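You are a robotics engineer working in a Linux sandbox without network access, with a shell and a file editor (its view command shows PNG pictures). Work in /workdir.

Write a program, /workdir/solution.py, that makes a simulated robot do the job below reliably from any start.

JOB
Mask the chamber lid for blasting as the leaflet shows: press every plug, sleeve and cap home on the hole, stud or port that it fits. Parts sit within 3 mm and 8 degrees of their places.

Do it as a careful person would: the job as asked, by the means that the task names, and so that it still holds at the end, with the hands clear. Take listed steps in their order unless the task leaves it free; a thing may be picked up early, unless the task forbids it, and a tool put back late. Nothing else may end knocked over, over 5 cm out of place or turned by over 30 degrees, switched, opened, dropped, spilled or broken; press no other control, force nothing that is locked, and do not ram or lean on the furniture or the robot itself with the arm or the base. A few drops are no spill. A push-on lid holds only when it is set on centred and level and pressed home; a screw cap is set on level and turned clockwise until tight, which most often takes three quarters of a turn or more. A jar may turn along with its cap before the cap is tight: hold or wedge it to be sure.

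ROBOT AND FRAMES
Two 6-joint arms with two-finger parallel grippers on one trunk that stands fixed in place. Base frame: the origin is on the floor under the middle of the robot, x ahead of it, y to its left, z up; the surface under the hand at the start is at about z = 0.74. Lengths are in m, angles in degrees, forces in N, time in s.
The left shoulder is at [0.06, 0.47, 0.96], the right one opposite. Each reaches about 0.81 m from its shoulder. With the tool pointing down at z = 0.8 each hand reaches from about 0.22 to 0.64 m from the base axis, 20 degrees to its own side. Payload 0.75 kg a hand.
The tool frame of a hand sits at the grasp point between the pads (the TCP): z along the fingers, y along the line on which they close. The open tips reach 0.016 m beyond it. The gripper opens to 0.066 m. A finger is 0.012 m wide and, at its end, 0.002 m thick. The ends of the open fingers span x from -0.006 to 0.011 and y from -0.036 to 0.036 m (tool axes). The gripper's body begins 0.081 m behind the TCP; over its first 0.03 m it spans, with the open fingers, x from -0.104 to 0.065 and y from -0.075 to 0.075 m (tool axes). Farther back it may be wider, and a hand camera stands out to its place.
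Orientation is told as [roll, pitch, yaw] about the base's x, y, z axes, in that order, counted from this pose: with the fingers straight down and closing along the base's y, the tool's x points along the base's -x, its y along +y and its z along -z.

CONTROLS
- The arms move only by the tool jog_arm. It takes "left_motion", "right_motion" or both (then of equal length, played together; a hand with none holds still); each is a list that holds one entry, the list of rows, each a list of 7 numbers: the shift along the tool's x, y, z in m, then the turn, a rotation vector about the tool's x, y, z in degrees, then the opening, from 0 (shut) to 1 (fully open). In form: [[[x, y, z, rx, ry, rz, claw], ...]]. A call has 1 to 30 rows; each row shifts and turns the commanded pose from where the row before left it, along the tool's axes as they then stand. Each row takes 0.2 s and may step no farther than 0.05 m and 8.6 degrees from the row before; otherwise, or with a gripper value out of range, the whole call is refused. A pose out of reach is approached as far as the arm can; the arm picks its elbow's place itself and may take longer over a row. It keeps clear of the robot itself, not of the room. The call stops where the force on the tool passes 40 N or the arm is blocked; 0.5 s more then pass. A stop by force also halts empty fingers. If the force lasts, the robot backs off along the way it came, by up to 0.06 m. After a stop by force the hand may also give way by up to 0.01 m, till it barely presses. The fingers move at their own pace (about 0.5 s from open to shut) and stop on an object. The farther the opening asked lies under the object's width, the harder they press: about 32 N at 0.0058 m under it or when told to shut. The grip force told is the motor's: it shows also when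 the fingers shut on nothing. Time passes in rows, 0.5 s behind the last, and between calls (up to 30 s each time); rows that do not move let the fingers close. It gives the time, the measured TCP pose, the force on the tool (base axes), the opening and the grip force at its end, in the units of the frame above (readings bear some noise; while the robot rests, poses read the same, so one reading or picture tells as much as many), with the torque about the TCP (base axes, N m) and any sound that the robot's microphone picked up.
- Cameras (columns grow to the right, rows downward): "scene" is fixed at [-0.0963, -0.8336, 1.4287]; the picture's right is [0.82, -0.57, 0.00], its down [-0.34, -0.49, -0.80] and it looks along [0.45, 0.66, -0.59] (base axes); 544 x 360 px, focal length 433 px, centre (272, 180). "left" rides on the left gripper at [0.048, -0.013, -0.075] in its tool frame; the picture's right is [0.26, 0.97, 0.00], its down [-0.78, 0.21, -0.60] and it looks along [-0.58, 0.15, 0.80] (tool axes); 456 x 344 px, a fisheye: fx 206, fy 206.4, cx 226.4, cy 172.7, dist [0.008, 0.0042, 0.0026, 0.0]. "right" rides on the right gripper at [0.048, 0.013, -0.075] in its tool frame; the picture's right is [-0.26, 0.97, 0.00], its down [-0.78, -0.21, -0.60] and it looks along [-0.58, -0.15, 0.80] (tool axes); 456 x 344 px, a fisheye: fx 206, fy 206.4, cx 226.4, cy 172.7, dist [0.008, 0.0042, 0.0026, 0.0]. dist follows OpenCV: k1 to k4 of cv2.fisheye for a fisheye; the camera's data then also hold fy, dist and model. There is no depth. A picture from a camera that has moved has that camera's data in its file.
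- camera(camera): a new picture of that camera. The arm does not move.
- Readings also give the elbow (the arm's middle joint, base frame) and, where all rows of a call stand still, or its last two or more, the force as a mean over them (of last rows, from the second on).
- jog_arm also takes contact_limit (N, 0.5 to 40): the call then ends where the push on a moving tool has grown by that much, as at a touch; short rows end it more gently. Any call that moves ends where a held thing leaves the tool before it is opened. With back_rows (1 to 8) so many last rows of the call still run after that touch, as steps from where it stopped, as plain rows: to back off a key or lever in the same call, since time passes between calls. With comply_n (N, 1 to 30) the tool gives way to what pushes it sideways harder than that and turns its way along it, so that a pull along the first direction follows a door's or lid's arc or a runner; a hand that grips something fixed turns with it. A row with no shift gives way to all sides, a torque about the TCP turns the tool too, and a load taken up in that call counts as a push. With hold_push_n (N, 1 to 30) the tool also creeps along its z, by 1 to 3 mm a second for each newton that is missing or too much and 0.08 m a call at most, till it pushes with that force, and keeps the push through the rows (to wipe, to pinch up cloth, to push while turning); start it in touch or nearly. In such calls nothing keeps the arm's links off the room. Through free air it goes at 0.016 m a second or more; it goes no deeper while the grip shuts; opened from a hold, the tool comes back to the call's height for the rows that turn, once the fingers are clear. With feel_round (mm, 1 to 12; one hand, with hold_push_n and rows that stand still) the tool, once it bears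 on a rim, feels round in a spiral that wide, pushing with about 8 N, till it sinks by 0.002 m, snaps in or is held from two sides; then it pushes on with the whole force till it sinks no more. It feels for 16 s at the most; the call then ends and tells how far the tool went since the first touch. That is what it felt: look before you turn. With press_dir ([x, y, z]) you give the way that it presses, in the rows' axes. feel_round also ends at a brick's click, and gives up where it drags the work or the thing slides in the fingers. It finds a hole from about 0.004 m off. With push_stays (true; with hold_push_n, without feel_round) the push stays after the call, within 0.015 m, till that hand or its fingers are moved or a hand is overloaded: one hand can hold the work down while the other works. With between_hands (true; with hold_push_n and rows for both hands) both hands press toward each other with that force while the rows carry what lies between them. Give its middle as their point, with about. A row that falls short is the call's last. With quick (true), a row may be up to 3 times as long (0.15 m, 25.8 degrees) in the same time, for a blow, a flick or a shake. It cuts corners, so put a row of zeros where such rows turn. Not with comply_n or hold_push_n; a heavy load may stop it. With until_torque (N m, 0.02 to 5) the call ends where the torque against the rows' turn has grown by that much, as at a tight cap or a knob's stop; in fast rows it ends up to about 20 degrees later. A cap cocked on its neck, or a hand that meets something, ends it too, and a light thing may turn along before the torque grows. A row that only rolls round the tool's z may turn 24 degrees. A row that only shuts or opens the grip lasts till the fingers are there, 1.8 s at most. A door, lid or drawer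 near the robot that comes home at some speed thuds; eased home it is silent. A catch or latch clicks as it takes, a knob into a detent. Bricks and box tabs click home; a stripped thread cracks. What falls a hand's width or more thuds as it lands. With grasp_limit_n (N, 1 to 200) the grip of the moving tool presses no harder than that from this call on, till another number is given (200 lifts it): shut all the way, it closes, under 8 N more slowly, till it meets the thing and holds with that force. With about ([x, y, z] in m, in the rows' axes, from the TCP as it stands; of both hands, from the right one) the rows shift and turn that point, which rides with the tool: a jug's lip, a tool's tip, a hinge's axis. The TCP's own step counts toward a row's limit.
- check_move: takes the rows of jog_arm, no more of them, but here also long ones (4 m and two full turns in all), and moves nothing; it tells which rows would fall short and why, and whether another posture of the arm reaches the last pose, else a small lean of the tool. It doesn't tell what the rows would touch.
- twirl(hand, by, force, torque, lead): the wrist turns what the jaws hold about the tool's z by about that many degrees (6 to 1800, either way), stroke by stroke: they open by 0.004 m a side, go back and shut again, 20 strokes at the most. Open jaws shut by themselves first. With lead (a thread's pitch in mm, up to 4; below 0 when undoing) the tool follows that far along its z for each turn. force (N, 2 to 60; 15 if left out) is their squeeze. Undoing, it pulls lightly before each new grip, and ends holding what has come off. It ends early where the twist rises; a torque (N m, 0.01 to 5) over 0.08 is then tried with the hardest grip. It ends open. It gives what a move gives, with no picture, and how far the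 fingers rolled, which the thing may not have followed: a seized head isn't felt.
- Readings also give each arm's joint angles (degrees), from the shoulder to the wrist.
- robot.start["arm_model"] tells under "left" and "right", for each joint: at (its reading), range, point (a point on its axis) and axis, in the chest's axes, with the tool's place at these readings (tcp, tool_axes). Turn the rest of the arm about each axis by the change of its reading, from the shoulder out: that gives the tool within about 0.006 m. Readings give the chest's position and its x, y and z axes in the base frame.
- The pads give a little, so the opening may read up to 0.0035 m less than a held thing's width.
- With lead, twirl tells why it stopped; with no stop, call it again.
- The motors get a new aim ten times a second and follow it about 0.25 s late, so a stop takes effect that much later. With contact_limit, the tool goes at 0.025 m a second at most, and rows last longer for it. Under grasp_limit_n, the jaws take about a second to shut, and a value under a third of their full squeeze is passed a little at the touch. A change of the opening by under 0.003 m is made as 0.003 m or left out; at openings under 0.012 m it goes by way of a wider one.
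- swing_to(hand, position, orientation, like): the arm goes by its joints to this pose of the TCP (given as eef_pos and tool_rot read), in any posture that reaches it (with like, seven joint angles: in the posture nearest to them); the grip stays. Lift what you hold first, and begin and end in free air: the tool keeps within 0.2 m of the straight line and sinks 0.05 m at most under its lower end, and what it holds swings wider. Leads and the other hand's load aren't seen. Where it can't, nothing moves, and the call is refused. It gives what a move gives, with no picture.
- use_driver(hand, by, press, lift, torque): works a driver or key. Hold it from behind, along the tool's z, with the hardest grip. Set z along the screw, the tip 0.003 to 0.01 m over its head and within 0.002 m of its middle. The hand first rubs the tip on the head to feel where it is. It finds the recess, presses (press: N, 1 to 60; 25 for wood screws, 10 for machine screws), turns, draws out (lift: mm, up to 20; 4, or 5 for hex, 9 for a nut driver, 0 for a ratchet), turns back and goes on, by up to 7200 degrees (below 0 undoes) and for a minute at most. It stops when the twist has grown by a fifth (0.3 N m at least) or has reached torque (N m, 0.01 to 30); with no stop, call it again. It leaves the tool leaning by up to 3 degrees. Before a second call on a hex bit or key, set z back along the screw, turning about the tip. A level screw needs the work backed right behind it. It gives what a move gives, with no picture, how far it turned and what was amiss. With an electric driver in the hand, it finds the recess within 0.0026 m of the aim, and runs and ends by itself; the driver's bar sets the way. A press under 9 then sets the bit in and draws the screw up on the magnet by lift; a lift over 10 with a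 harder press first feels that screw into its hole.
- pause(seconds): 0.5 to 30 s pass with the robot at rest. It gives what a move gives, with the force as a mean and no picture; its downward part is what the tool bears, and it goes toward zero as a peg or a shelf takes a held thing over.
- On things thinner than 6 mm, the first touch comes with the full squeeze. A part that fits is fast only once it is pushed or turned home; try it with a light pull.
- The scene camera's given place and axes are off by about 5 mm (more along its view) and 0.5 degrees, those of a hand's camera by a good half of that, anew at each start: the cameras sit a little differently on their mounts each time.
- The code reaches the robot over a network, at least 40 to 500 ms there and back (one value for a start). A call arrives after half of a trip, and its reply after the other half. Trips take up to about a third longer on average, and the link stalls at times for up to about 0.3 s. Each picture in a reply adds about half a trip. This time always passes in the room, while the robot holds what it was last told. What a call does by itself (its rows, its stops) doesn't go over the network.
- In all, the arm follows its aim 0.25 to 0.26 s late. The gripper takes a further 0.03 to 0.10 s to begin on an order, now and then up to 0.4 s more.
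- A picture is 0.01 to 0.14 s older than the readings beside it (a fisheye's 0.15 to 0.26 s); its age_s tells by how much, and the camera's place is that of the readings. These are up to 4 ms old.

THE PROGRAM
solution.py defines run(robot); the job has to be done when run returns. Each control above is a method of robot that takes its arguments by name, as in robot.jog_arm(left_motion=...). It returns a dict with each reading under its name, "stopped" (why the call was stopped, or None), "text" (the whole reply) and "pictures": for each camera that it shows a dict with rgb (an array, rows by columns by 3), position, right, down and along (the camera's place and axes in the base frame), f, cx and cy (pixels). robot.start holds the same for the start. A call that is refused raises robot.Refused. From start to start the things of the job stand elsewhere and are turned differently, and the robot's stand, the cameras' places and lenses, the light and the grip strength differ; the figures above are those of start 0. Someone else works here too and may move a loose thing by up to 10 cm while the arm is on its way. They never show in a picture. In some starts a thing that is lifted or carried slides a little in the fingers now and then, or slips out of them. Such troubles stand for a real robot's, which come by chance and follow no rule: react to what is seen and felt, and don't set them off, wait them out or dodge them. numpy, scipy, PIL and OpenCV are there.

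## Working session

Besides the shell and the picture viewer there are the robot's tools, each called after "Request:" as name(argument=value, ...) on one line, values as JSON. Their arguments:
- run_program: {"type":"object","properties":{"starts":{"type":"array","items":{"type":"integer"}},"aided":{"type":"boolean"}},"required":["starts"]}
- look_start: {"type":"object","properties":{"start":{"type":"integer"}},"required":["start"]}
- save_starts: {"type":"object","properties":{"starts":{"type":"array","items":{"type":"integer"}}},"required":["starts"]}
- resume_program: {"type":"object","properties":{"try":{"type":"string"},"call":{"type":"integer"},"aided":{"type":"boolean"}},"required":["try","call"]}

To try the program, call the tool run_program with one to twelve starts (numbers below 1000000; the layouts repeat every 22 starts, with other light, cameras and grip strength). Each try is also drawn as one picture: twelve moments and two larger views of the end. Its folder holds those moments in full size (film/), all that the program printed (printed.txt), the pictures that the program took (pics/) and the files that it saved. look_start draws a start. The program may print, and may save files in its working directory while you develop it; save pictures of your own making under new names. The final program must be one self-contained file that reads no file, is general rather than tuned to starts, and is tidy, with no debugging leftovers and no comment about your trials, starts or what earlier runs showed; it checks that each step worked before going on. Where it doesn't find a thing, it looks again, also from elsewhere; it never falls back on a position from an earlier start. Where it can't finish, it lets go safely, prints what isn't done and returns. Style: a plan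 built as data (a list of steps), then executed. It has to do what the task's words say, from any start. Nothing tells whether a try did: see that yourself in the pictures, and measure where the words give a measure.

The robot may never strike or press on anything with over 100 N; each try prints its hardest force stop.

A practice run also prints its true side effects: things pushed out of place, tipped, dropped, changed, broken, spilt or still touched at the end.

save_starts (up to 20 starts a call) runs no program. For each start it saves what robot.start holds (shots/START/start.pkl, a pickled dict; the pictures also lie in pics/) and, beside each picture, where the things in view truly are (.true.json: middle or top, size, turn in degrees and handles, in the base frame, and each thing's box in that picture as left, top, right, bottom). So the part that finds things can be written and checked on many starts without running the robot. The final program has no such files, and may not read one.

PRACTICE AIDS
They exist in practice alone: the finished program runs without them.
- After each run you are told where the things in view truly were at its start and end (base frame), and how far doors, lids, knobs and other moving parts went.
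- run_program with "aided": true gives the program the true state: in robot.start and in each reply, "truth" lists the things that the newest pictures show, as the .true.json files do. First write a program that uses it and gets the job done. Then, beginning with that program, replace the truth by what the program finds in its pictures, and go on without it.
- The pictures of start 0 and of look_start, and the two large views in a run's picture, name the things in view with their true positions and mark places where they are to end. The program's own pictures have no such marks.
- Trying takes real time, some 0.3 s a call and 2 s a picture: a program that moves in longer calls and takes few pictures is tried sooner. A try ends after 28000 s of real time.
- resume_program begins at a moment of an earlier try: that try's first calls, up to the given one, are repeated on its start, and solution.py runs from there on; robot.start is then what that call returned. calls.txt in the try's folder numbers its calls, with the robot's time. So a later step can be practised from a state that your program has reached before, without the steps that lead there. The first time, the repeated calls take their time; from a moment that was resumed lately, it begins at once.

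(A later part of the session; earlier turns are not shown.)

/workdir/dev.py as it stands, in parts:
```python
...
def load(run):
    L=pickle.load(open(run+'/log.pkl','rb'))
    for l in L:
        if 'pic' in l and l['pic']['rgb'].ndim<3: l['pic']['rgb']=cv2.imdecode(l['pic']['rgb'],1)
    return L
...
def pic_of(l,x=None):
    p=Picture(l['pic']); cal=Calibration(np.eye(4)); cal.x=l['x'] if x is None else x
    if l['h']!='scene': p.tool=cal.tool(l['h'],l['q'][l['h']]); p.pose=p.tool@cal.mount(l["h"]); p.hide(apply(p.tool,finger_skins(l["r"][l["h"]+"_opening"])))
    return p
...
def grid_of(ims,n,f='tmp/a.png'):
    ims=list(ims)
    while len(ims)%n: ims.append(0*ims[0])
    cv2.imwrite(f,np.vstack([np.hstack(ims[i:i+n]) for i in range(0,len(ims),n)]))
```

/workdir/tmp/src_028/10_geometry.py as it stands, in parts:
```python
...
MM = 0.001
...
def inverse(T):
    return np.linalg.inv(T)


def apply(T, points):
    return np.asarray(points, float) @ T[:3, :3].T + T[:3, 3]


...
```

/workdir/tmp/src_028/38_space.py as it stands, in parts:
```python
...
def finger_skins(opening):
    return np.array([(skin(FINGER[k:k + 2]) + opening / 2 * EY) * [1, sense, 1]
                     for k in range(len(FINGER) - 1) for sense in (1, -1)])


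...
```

View /workdir/runs/028_start234/film.png

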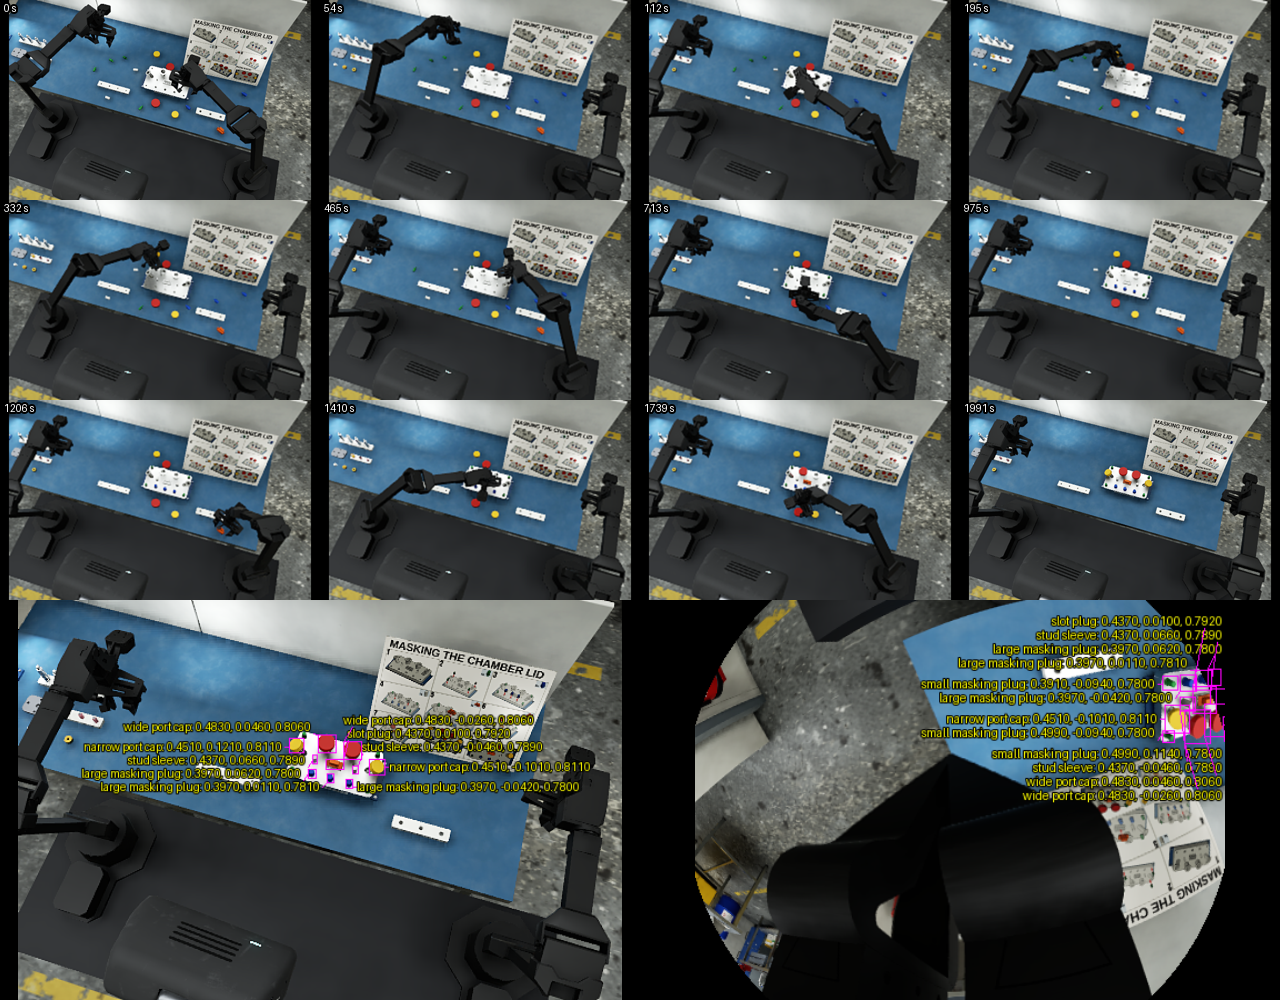

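```bash
cd /workdir && ls runs/028_start234/film | tail -4; ls runs/028_start234/pics | tail -3; awk '/== left upright port/,/== right upright port/' runs/028_start231/say.txt | head -120 | cut -c1-150
```

```text
08_1206s.png
09_1410s.png
10_1739s.png
11_1991s.png
922_right.png
935_right.json
935_right.png
== left upright port 640 t 1403.8
 route 640 [-125.2, 456.7] 2.7 ['l b-20 l19 w57>seat'] 0s
  lip 643 0.07
  refit 643 0.94 [0.1, 0.5, -1.0] 0
  refit 645 0.93 [-0.0, 0.0, 0.1] 2
  took 649 46.0
  held 650 0.99 tip [0.2, -0.0, -0.6] turn [-0.1, -0.7, 0.0]
  held 652 0.94 tip [-0.1, -0.0, 0.3] turn [0.1, 0.1, -0.0]
  held 654 0.60 tip [0.1, 0.0, 2.0] turn [-1.8, -8.7, 0.6]
  lined 656 [-0.1, -0.5, 10.0] tilt 0 F [1, 0, -3] lean 19 lid [-0.1, 0.3, -0.0]
    bear 658 6 0.0 [-0.6, -0.4, 1.7] tilt 0 F [4, 0, 2]
  enter 658 True [-0.6, -0.4, 1.7] tilt 0 F [4, 0, 2]
    bear 659 9 0.0 [-0.5, -0.2, 1.5] tilt 0 F [-3, 0, 9]
    bear 660 13 0.0 [-0.5, -0.1, 1.4] tilt 0 F [-2, 0, 13]
    bear 661 16 0.0 [-0.5, -0.1, 1.2] tilt 0 F [2, 0, 15]
    bear 662 14 1.0 [-0.5, -0.3, 1.5] tilt 0 F [1, 1, 10]
  press 662 NO SNAP [-0.5, -0.3, 1.5] tilt 0 F [1, 1, 10]
  thumb 665
    bear 671 10 0.0 [-0.0, 0.1, 0.0] [-3, 2, 7]
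  press 671 NO SNAP top [0.7, -0.1, 2.3] F [-4, 0, 7]
    bear 672 16 0.0 [0.1, 0.1, -0.1] [1, 0, 16]
    bear 673 21 0.0 [0.0, 0.1, -0.0] [0, 0, 17]
    bear 674 25 0.0 [-0.0, -0.0, 0.1] [2, -1, 24]
    bear 675 28 0.0 [0.1, 0.1, -0.1] [-3, 2, 28]
    bear 676 22 1.0 [-0.0, -0.1, -0.1] [-2, 1, 21]
    bear 677 30 0.0 [-0.0, 0.3, 0.2] [2, -2, 25]
    bear 678 33 0.0 [0.1, -0.0, 0.1] [2, 0, 29]
  press 678 NO SNAP top [0.7, 0.3, 2.3] F [2, 1, 29]
  thumb 680
    bear 685 10 0.0 [0.1, 0.1, -0.3] [1, 1, 10]
  press 685 NO SNAP top [0.3, -0.7, 2.0] F [0, 1, 10]
    bear 686 16 0.0 [0.3, -0.1, -0.1] [-2, 1, 15]
    bear 687 21 0.0 [-0.1, 0.2, 0.1] [2, 0, 22]
    bear 688 25 0.0 [0.0, 0.0, -0.0] [1, -2, 22]
    bear 689 28 0.0 [0.1, 0.1, 0.1] [1, 0, 25]
    bear 690 22 1.0 [0.0, -0.1, -0.1] [0, 1, 20]
    bear 691 30 0.0 [0.0, 0.1, 0.1] [3, -2, 26]
    bear 692 33 0.0 [0.0, 0.0, -0.0] [-1, 0, 29]
  press 692 NO SNAP top [0.4, -0.3, 2.0] F [-1, -1, 29]
 fetch 694 red [37.9, 36.3]
  lip 696 0.05
  refit 696 0.96 [0.5, -0.3, 0.1] -4
  rough 0.1 left lean 18 slope 0 open 57
  refit 698 0.97 [-0.4, 0.1, 1.1] 2
  refit 700 0.94 [-0.0, -0.1, 0.4] -2
  draw_out 703
    bear 704 6 1.0 [-0.3, 0.0, 0.1] [-1, 0, -11]
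   HEARD 705 draw_out heard: pop
    bear 705 11 1.0 [0.8, 0.1, 3.3] [-3, 4, -4]
    bear 706 16 1.0 [9.0, -7.4, 26.2] [0, 0, -1]
  took 707 46.0
  put_aside 707
  put_down 707
  review 713
   now [0, 0, 0, 0, 2, 2]
 route 715 [-169.1, -62.7] 5.4 ['l b-10 l10 w57>seat'] 0s
  lip 717 0.03
  refit 717 0.94 [-0.0, 0.6, 2.5] 0
  refit 719 0.97 [0.1, -0.0, 0.0] 1
  took 722 46.0
  held 723 0.99 tip [0.2, -0.1, -1.2] turn [0.6, 0.3, -0.1]
  held 725 0.96 tip [-0.1, 0.0, 0.1] turn [-0.1, 0.2, 0.0]
  held 727 0.96 tip [-0.1, -0.0, 0.2] turn [-0.3, -0.2, 0.1]
  lined 733 [-0.1, -0.4, 9.1] tilt 0 F [5, 1, -1] lean 10 lid [-0.1, 0.4, -0.0]
  enter 734 True [0.1, -0.6, 3.9] tilt 0 F [-2, 0, 1]
    bear 735 9 0.0 [-0.4, -0.3, 1.2] tilt 0 F [0, 1, 7]
    bear 736 13 0.0 [-0.2, -0.2, 1.0] tilt 0 F [0, 0, 13]
    bear 737 16 0.0 [-0.3, -0.2, 1.0] tilt 0 F [0, 1, 15]
    bear 738 14 1.0 [-0.3, -0.2, 1.1] tilt 0 F [-2, 0, 11]
  press 738 NO SNAP [-0.3, -0.2, 1.1] tilt 0 F [-2, 0, 11]
  thumb 741
    bear 749 10 0.0 [0.1, -0.1, -0.4] [1, -2, 10]
  press 749 NO SNAP top [-1.1, -0.5, 2.3] F [-2, 0, 10]
    bear 750 16 0.0 [-0.0, 0.1, 0.0] [1, 1, 12]
    bear 751 21 0.0 [0.1, 0.0, -0.1] [0, 0, 19]
    bear 752 25 0.0 [0.0, 0.1, 0.0] [-4, -1, 22]
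    bear 753 28 0.0 [-0.2, 0.2, 0.1] [2, 2, 28]
    bear 754 22 1.0 [0.1, -0.1, -0.1] [1, -1, 21]
    bear 755 30 0.0 [0.0, 0.1, 0.0] [-2, 2, 27]
    bear 756 33 0.0 [-0.0, -0.0, 0.1] [1, 0, 28]
  press 756 NO SNAP top [-0.8, -0.7, 2.4] F [0, -1, 28]
  thumb 758
    bear 764 10 0.0 [0.2, -0.0, -0.3] [-1, 0, 11]
  press 764 NO SNAP top [0.4, 0.3, 2.1] F [-1, -1, 11]
    bear 765 16 0.0 [0.0, 0.1, 0.1] [-1, 1, 15]
    bear 766 21 0.0 [-0.1, 0.2, 0.1] [0, 2, 20]
    bear 767 25 0.0 [0.1, -0.0, -0.0] [3, -3, 24]
    bear 768 28 0.0 [0.0, 0.1, 0.0] [-2, 2, 24]
    bear 769 22 1.0 [0.1, -0.2, -0.2] [1, -1, 21]
    bear 770 30 0.0 [-0.0, 0.1, -0.0] [-1, 2, 27]
    bear 771 33 0.0 [-0.1, 0.2, 0.1] [5, -3, 30]
  press 771 NO SNAP top [0.1, 0.7, 2.2] F [6, 1, 30]
 fetch 773 red [38.0, 36.4]
  lip 775 0.11
  refit 775 0.94 [0.4, -1.0, 0.1] -5
  rough 0.1 left lean 18 slope 0 open 57
  refit 777 0.97 [-0.0, 0.3, 0.3] -1
  refit 779 0.96 [-0.3, 0.1, 1.1] 1
  draw_out 785
   HEARD 786 draw_out heard: pop
    bear 786 6 1.0 [0.3, -0.1, 1.7] [-3, 2, -1]
    bear 787 11 1.0 [5.7, -4.9, 13.6] [3, -2, -2]
  took 788 46.0
  put_aside 788
  put_down 788
  review 794
   now [0, 0, 0, 0, 2, 2]
 route 796 [-168.4, -61.5] 3.7 ['l b-15 l15 w57>seat'] 0s
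  lip 798 0.02
  refit 798 0.98 [-0.7, -0.4, 2.0] 0
  refit 800 0.96 [0.1, -0.0, 0.1] 3
  took 806 46.0
  held 807 0.99 tip [0.3, -0.1, -2.0] turn [0.2, 0.5, -0.1]
  held 809 0.95 tip [-0.2, 0.0, 0.3] turn [-0.2, 0.1, 0.1]
  held 811 0.80 tip [-0.1, -0.0, 0.7] turn [-0.9, -2.4, 0.2]
  lined 815 [0.2, 0.1, 9.8] tilt 0 F [2, 0, -1] lean 15 lid [-0.1, 0.2, -0.0]
  enter 816 True [-0.5, 0.0, 3.2] tilt 0 F [-2, 0, 1]
    bear 817 9 0.0 [-0.6, 0.0, 1.5] tilt 0 F [-1, 0, 8]
    bear 818 13 0.0 [-0.5, 0.1, 1.4] tilt 0 F [2, 0, 14]
    bear 819 16 0.0 [-0.2, 0.1, 0.2] tilt 0 F [0, -1, 15]
```

```bash
cd /workdir && cat t24.py t21.py t38.py; python - <<'EOF'
from dev import *
for run in ('runs/028_start234','runs/028_start238','runs/028_start231'):
    L=pickle.load(open(run+'/log.pkl','rb'))
    print(run,[(i+1,l['tag']) for i,l in enumerate(L) if 'snap' in l['r'].get('text','')])
EOF
```

```text
from dev import *
run=sys.argv[1]; L=load(run); ims=[]
for n in map(int,sys.argv[2:]):
    l=L[n-1]; p=pic_of(l); im=cv2.resize(p.rgb[...,::-1],None,fx=1.3,fy=1.3,interpolation=cv2.INTER_CUBIC)
    if 'held' in l:
        k=next(k for k in KINDS if k.name==l['held'][0]); T=inverse(p.pose)@p.tool@l['held'][2]; im=dots(p,p.pixel(apply(T,outline(k.pieces,T,2*MM)[0])),1.3,im,(0,255,0),.7)
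    cv2.putText(im,str(n),(5,20),0,.7,(0,255,255),2); ims.append(im)
while len(ims)%3: ims.append(0*ims[0])
cv2.imwrite('tmp/a.png',np.vstack([np.hstack(ims[i:i+3]) for i in range(0,len(ims),3)]))
from dev import *
L=load(sys.argv[1]); a,b=int(sys.argv[2]),int(sys.argv[3])
cal=Calibration(np.eye(4)); held=None
for n,l in enumerate(L[:b]):
    if l['kind']=='cam':
        cal.x=l['x']
        if 'held' in l: held=l['held'][1]
        if n>=a: print(n+1,'cam',l['tag'])
        continue
    if n<a: continue
    h=l['h']; r=l['r']; q=np.array(r[h+'_joint angles'])[[0,1,3,4,5,6]]*DEG*JOINT_SENSE[h]
    T=inverse(cal.lid())@cal.tool(h,q); P=T@held if held is not None else T
    print(n+1,l['tag'][:8],l['kind'][:3],len(l['k'][h+'_motion'][0]) if l['kind']=='jog_arm' else '',round(r['clock'],1),np.round(P[:3,3]/MM,1),'F',np.round(r[h+'_ft_force']),'M',r[h+'_moment'],'o',round(r[h+'_opening']/MM,1),r[h+'_grasp_force'],[x for x in r['text'].split('\n') if 'heard' in x],r['stopped'] or '')
# crops round the pads with world part outlines: t38.py RUN:n ...
from dev import *
ims=[]
for a in sys.argv[1:]:
    run,ns=a.split(':'); run='runs/'+run; L=load(run)
    for n in map(int,ns.split(',')):
        l=L[n-1]
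        while l['kind']!='cam': n+=1; l=L[n-1]
        p=pic_of(l); w=world_at(run,n); c=apply(p.tool,[0.004,0,0.02])
        uv=[outl(p,q.kind,q.pose) for q in w.parts if np.linalg.norm(q.middle-c)<.06]
        im=crop(p,c,100,2,[np.vstack(uv)] if uv else None); cv2.putText(im,str(n),(5,20),0,.7,(0,255,255),2); ims.append(im)
grid_of(ims,4)
runs/028_start234 [(112, 'press'), (195, 'press'), (225, 'press'), (270, 'press'), (318, 'press'), (370, 'press'), (415, 'press'), (468, 'press'), (521, 'press'), (679, 'press'), (722, 'press'), (797, 'press'), (822, 'press'), (885, 'press')]
runs/028_start238 [(154, 'press'), (222, 'press'), (285, 'press'), (337, 'press'), (366, 'press'), (412, 'press'), (469, 'press'), (509, 'press'), (556, 'press'), (619, 'press'), (659, 'press'), (687, 'press'), (732, 'press'), (787, 'press')]
runs/028_start231 [(120, 'press'), (187, 'press'), (225, 'press'), (291, 'press'), (343, 'press'), (402, 'press'), (466, 'press'), (532, 'press'), (580, 'press'), (638, 'press'), (664, 'let_go'), (740, 'let_go'), (819, 'press'), (883, 'press'), (921, 'press'), (942, 'press')]
```

```bash
cd /workdir; python t21.py runs/028_start231 660 666; python t21.py runs/028_start231 737 742; python t21.py runs/028_start234 104 114
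python - <<'EOF'
from dev import *
import collections
C=collections.Counter()
for run in sorted(glob.glob('runs/02[678]_start*')):
    if not glob.glob(run+'/log.pkl'): continue
    L=pickle.load(open(run+'/log.pkl','rb'))
    C.update(l['tag'] for l in L if l['kind']!='cam' and any('heard' in x and 'snap' in x for x in l['r'].get('text','').split('\n')))
print(C)
ims=[]
for run in ('runs/028_start234','runs/028_start238'):
    im=cv2.imread(sorted(glob.glob(run+'/film/*'))[-1]); print(im.shape)
    L=load(run); cs=[l for l in L if l['kind']=='cam' and l['tag']=='line_up']
    for l in (cs[-4],cs[-2]):
        p=pic_of(l); ims.append(cv2.resize(p.rgb[...,::-1],None,fx=1.4,fy=1.4,interpolation=cv2.INTER_CUBIC))
grid_of(ims,2)
EOF
```

```text
661 press jog 3 1443.3 [37.5 36.8 23.9] F [ 2. -1. 15.] M [0.02, -0.1, -0.07] o 46.0 29.3 [] 
662 press jog 27 1449.3 [37.6 36.7 24.4] F [ 1. -0. 10.] M [0.06, -0.03, -0.08] o 46.0 28.6 [] 
663 let_go jog 2 1450.3 [37.7 36.3 24.6] F [ 1. -1. -1.] M [0.02, 0.01, -0.02] o 46.0 29.2 [] 
664 let_go jog 3 1451.7 [37.6 36.4 24.1] F [ 4. -3. -0.] M [0.02, 0.04, -0.01] o 57.0 0.0 ['heard: snap'] 
665 let_go jog 9 1454.1 [35.4 38.1 60.1] F [ 2. -0. -2.] M [-0.04, -0.08, -0.04] o 57.0 0.0 [] 
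666 thumb jog 5 1455.7 [38.7 36.6 70.8] F [ 0. -0. -2.] M [-0.07, -0.02, -0.05] o 0.0 21.8 [] 
738 press jog 27 1606.6 [38.  36.8 24.7] F [-2.  1. 11.] M [-0.01, -0.19, -0.06] o 46.0 28.8 [] 
739 let_go jog 2 1607.6 [38.  36.4 24.2] F [ 3. -3.  2.] M [0.1, 0.06, 0.01] o 46.0 29.2 [] 
740 let_go jog 3 1609.0 [38.6 35.9 24.3] F [ 4. -3.  0.] M [0.08, 0.01, 0.0] o 57.0 0.0 ['heard: snap'] 
741 let_go jog 9 1611.6 [35.7 37.2 60.3] F [-1. -0. -2.] M [-0.01, -0.04, -0.04] o 57.0 0.1 [] 
742 thumb jog 30 1618.2 [38.1 32.3 71.3] F [ 2. -2. -0.] M [0.06, -0.04, -0.07] o 0.0 21.3 [] 
105 thumb jog 9 323.1 [ 49.  107.4  28.5] F [-1.  1.  1.] M [-0.04, -0.03, -0.01] o 0.0 26.3 [] 
106 thumb jog 3 324.7 [ 49.3 107.2  28.5] F [-2.  2. -1.] M [-0.04, -0.05, -0.03] o 0.0 26.3 [] 
107 thumb jog 7 326.8 [ 51.9 105.1  22.7] F [-0. -1.  5.] M [0.05, 0.09, -0.02] o 0.0 25.9 [] 
108 press jog 3 328.2 [ 51.9 105.1  22.7] F [ 2. -2. 10.] M [0.06, 0.05, -0.03] o 0.0 25.8 [] 
109 press jog 3 329.6 [ 52.4 104.2  22.4] F [ 2. -1. 13.] M [0.07, 0.05, -0.01] o 0.0 25.4 [] 
110 press jog 3 330.9 [ 52.7 104.5  22.4] F [-0. -1. 18.] M [0.01, 0.11, -0.03] o 0.0 25.2 [] 
111 press jog 3 332.2 [ 52.5 104.1  21.4] F [-3.  4. 23.] M [0.03, -0.01, -0.03] o 0.0 25.7 [] 
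112 press jog 3 333.4 [ 51.6 105.   19.4] F [ 2. -2.  0.] M [0.03, 0.07, 0.01] o 0.0 0.1 ['heard: snap'] stopped in row 3 (left hand): the force on the tool passed its limit at 40 N (the readings are from after the stop); the commanded pose is now the measured one
113 press swi  334.4 [ 50.1 106.1  18.2] F [-3.  1. -1.] M [-0.04, -0.02, -0.06] o 0.0 0.1 [] 
114 thumb jog 2 335.6 [ 51.1 105.6  19.3] F [ 2. -1. -1.] M [-0.05, -0.02, -0.03] o 0.0 0.0 [] 
Counter({'press': 239, 'let_go': 2})
(400, 640, 3)
(400, 640, 3)
```

View /workdir/tmp/a.png

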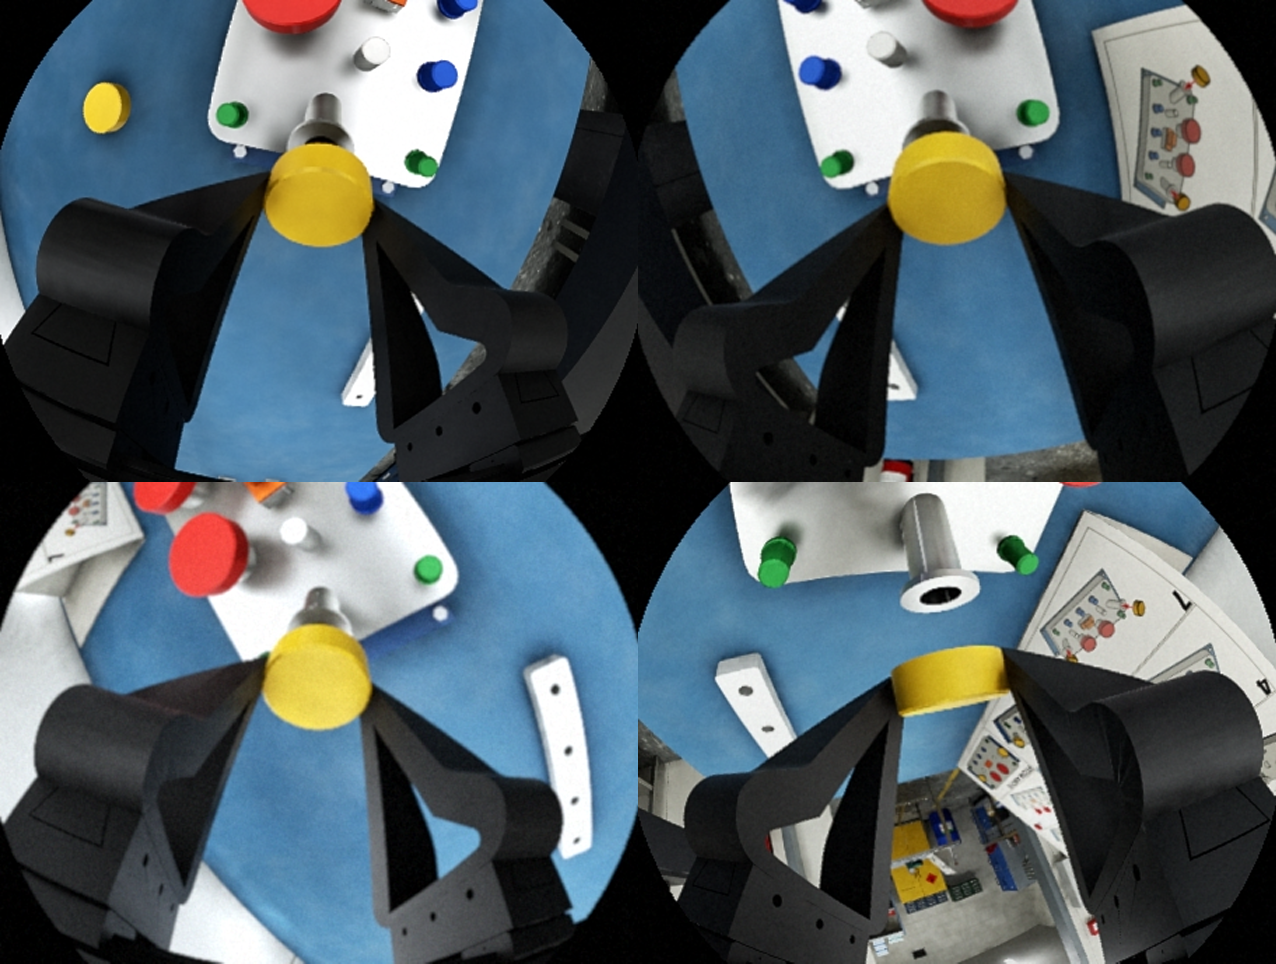

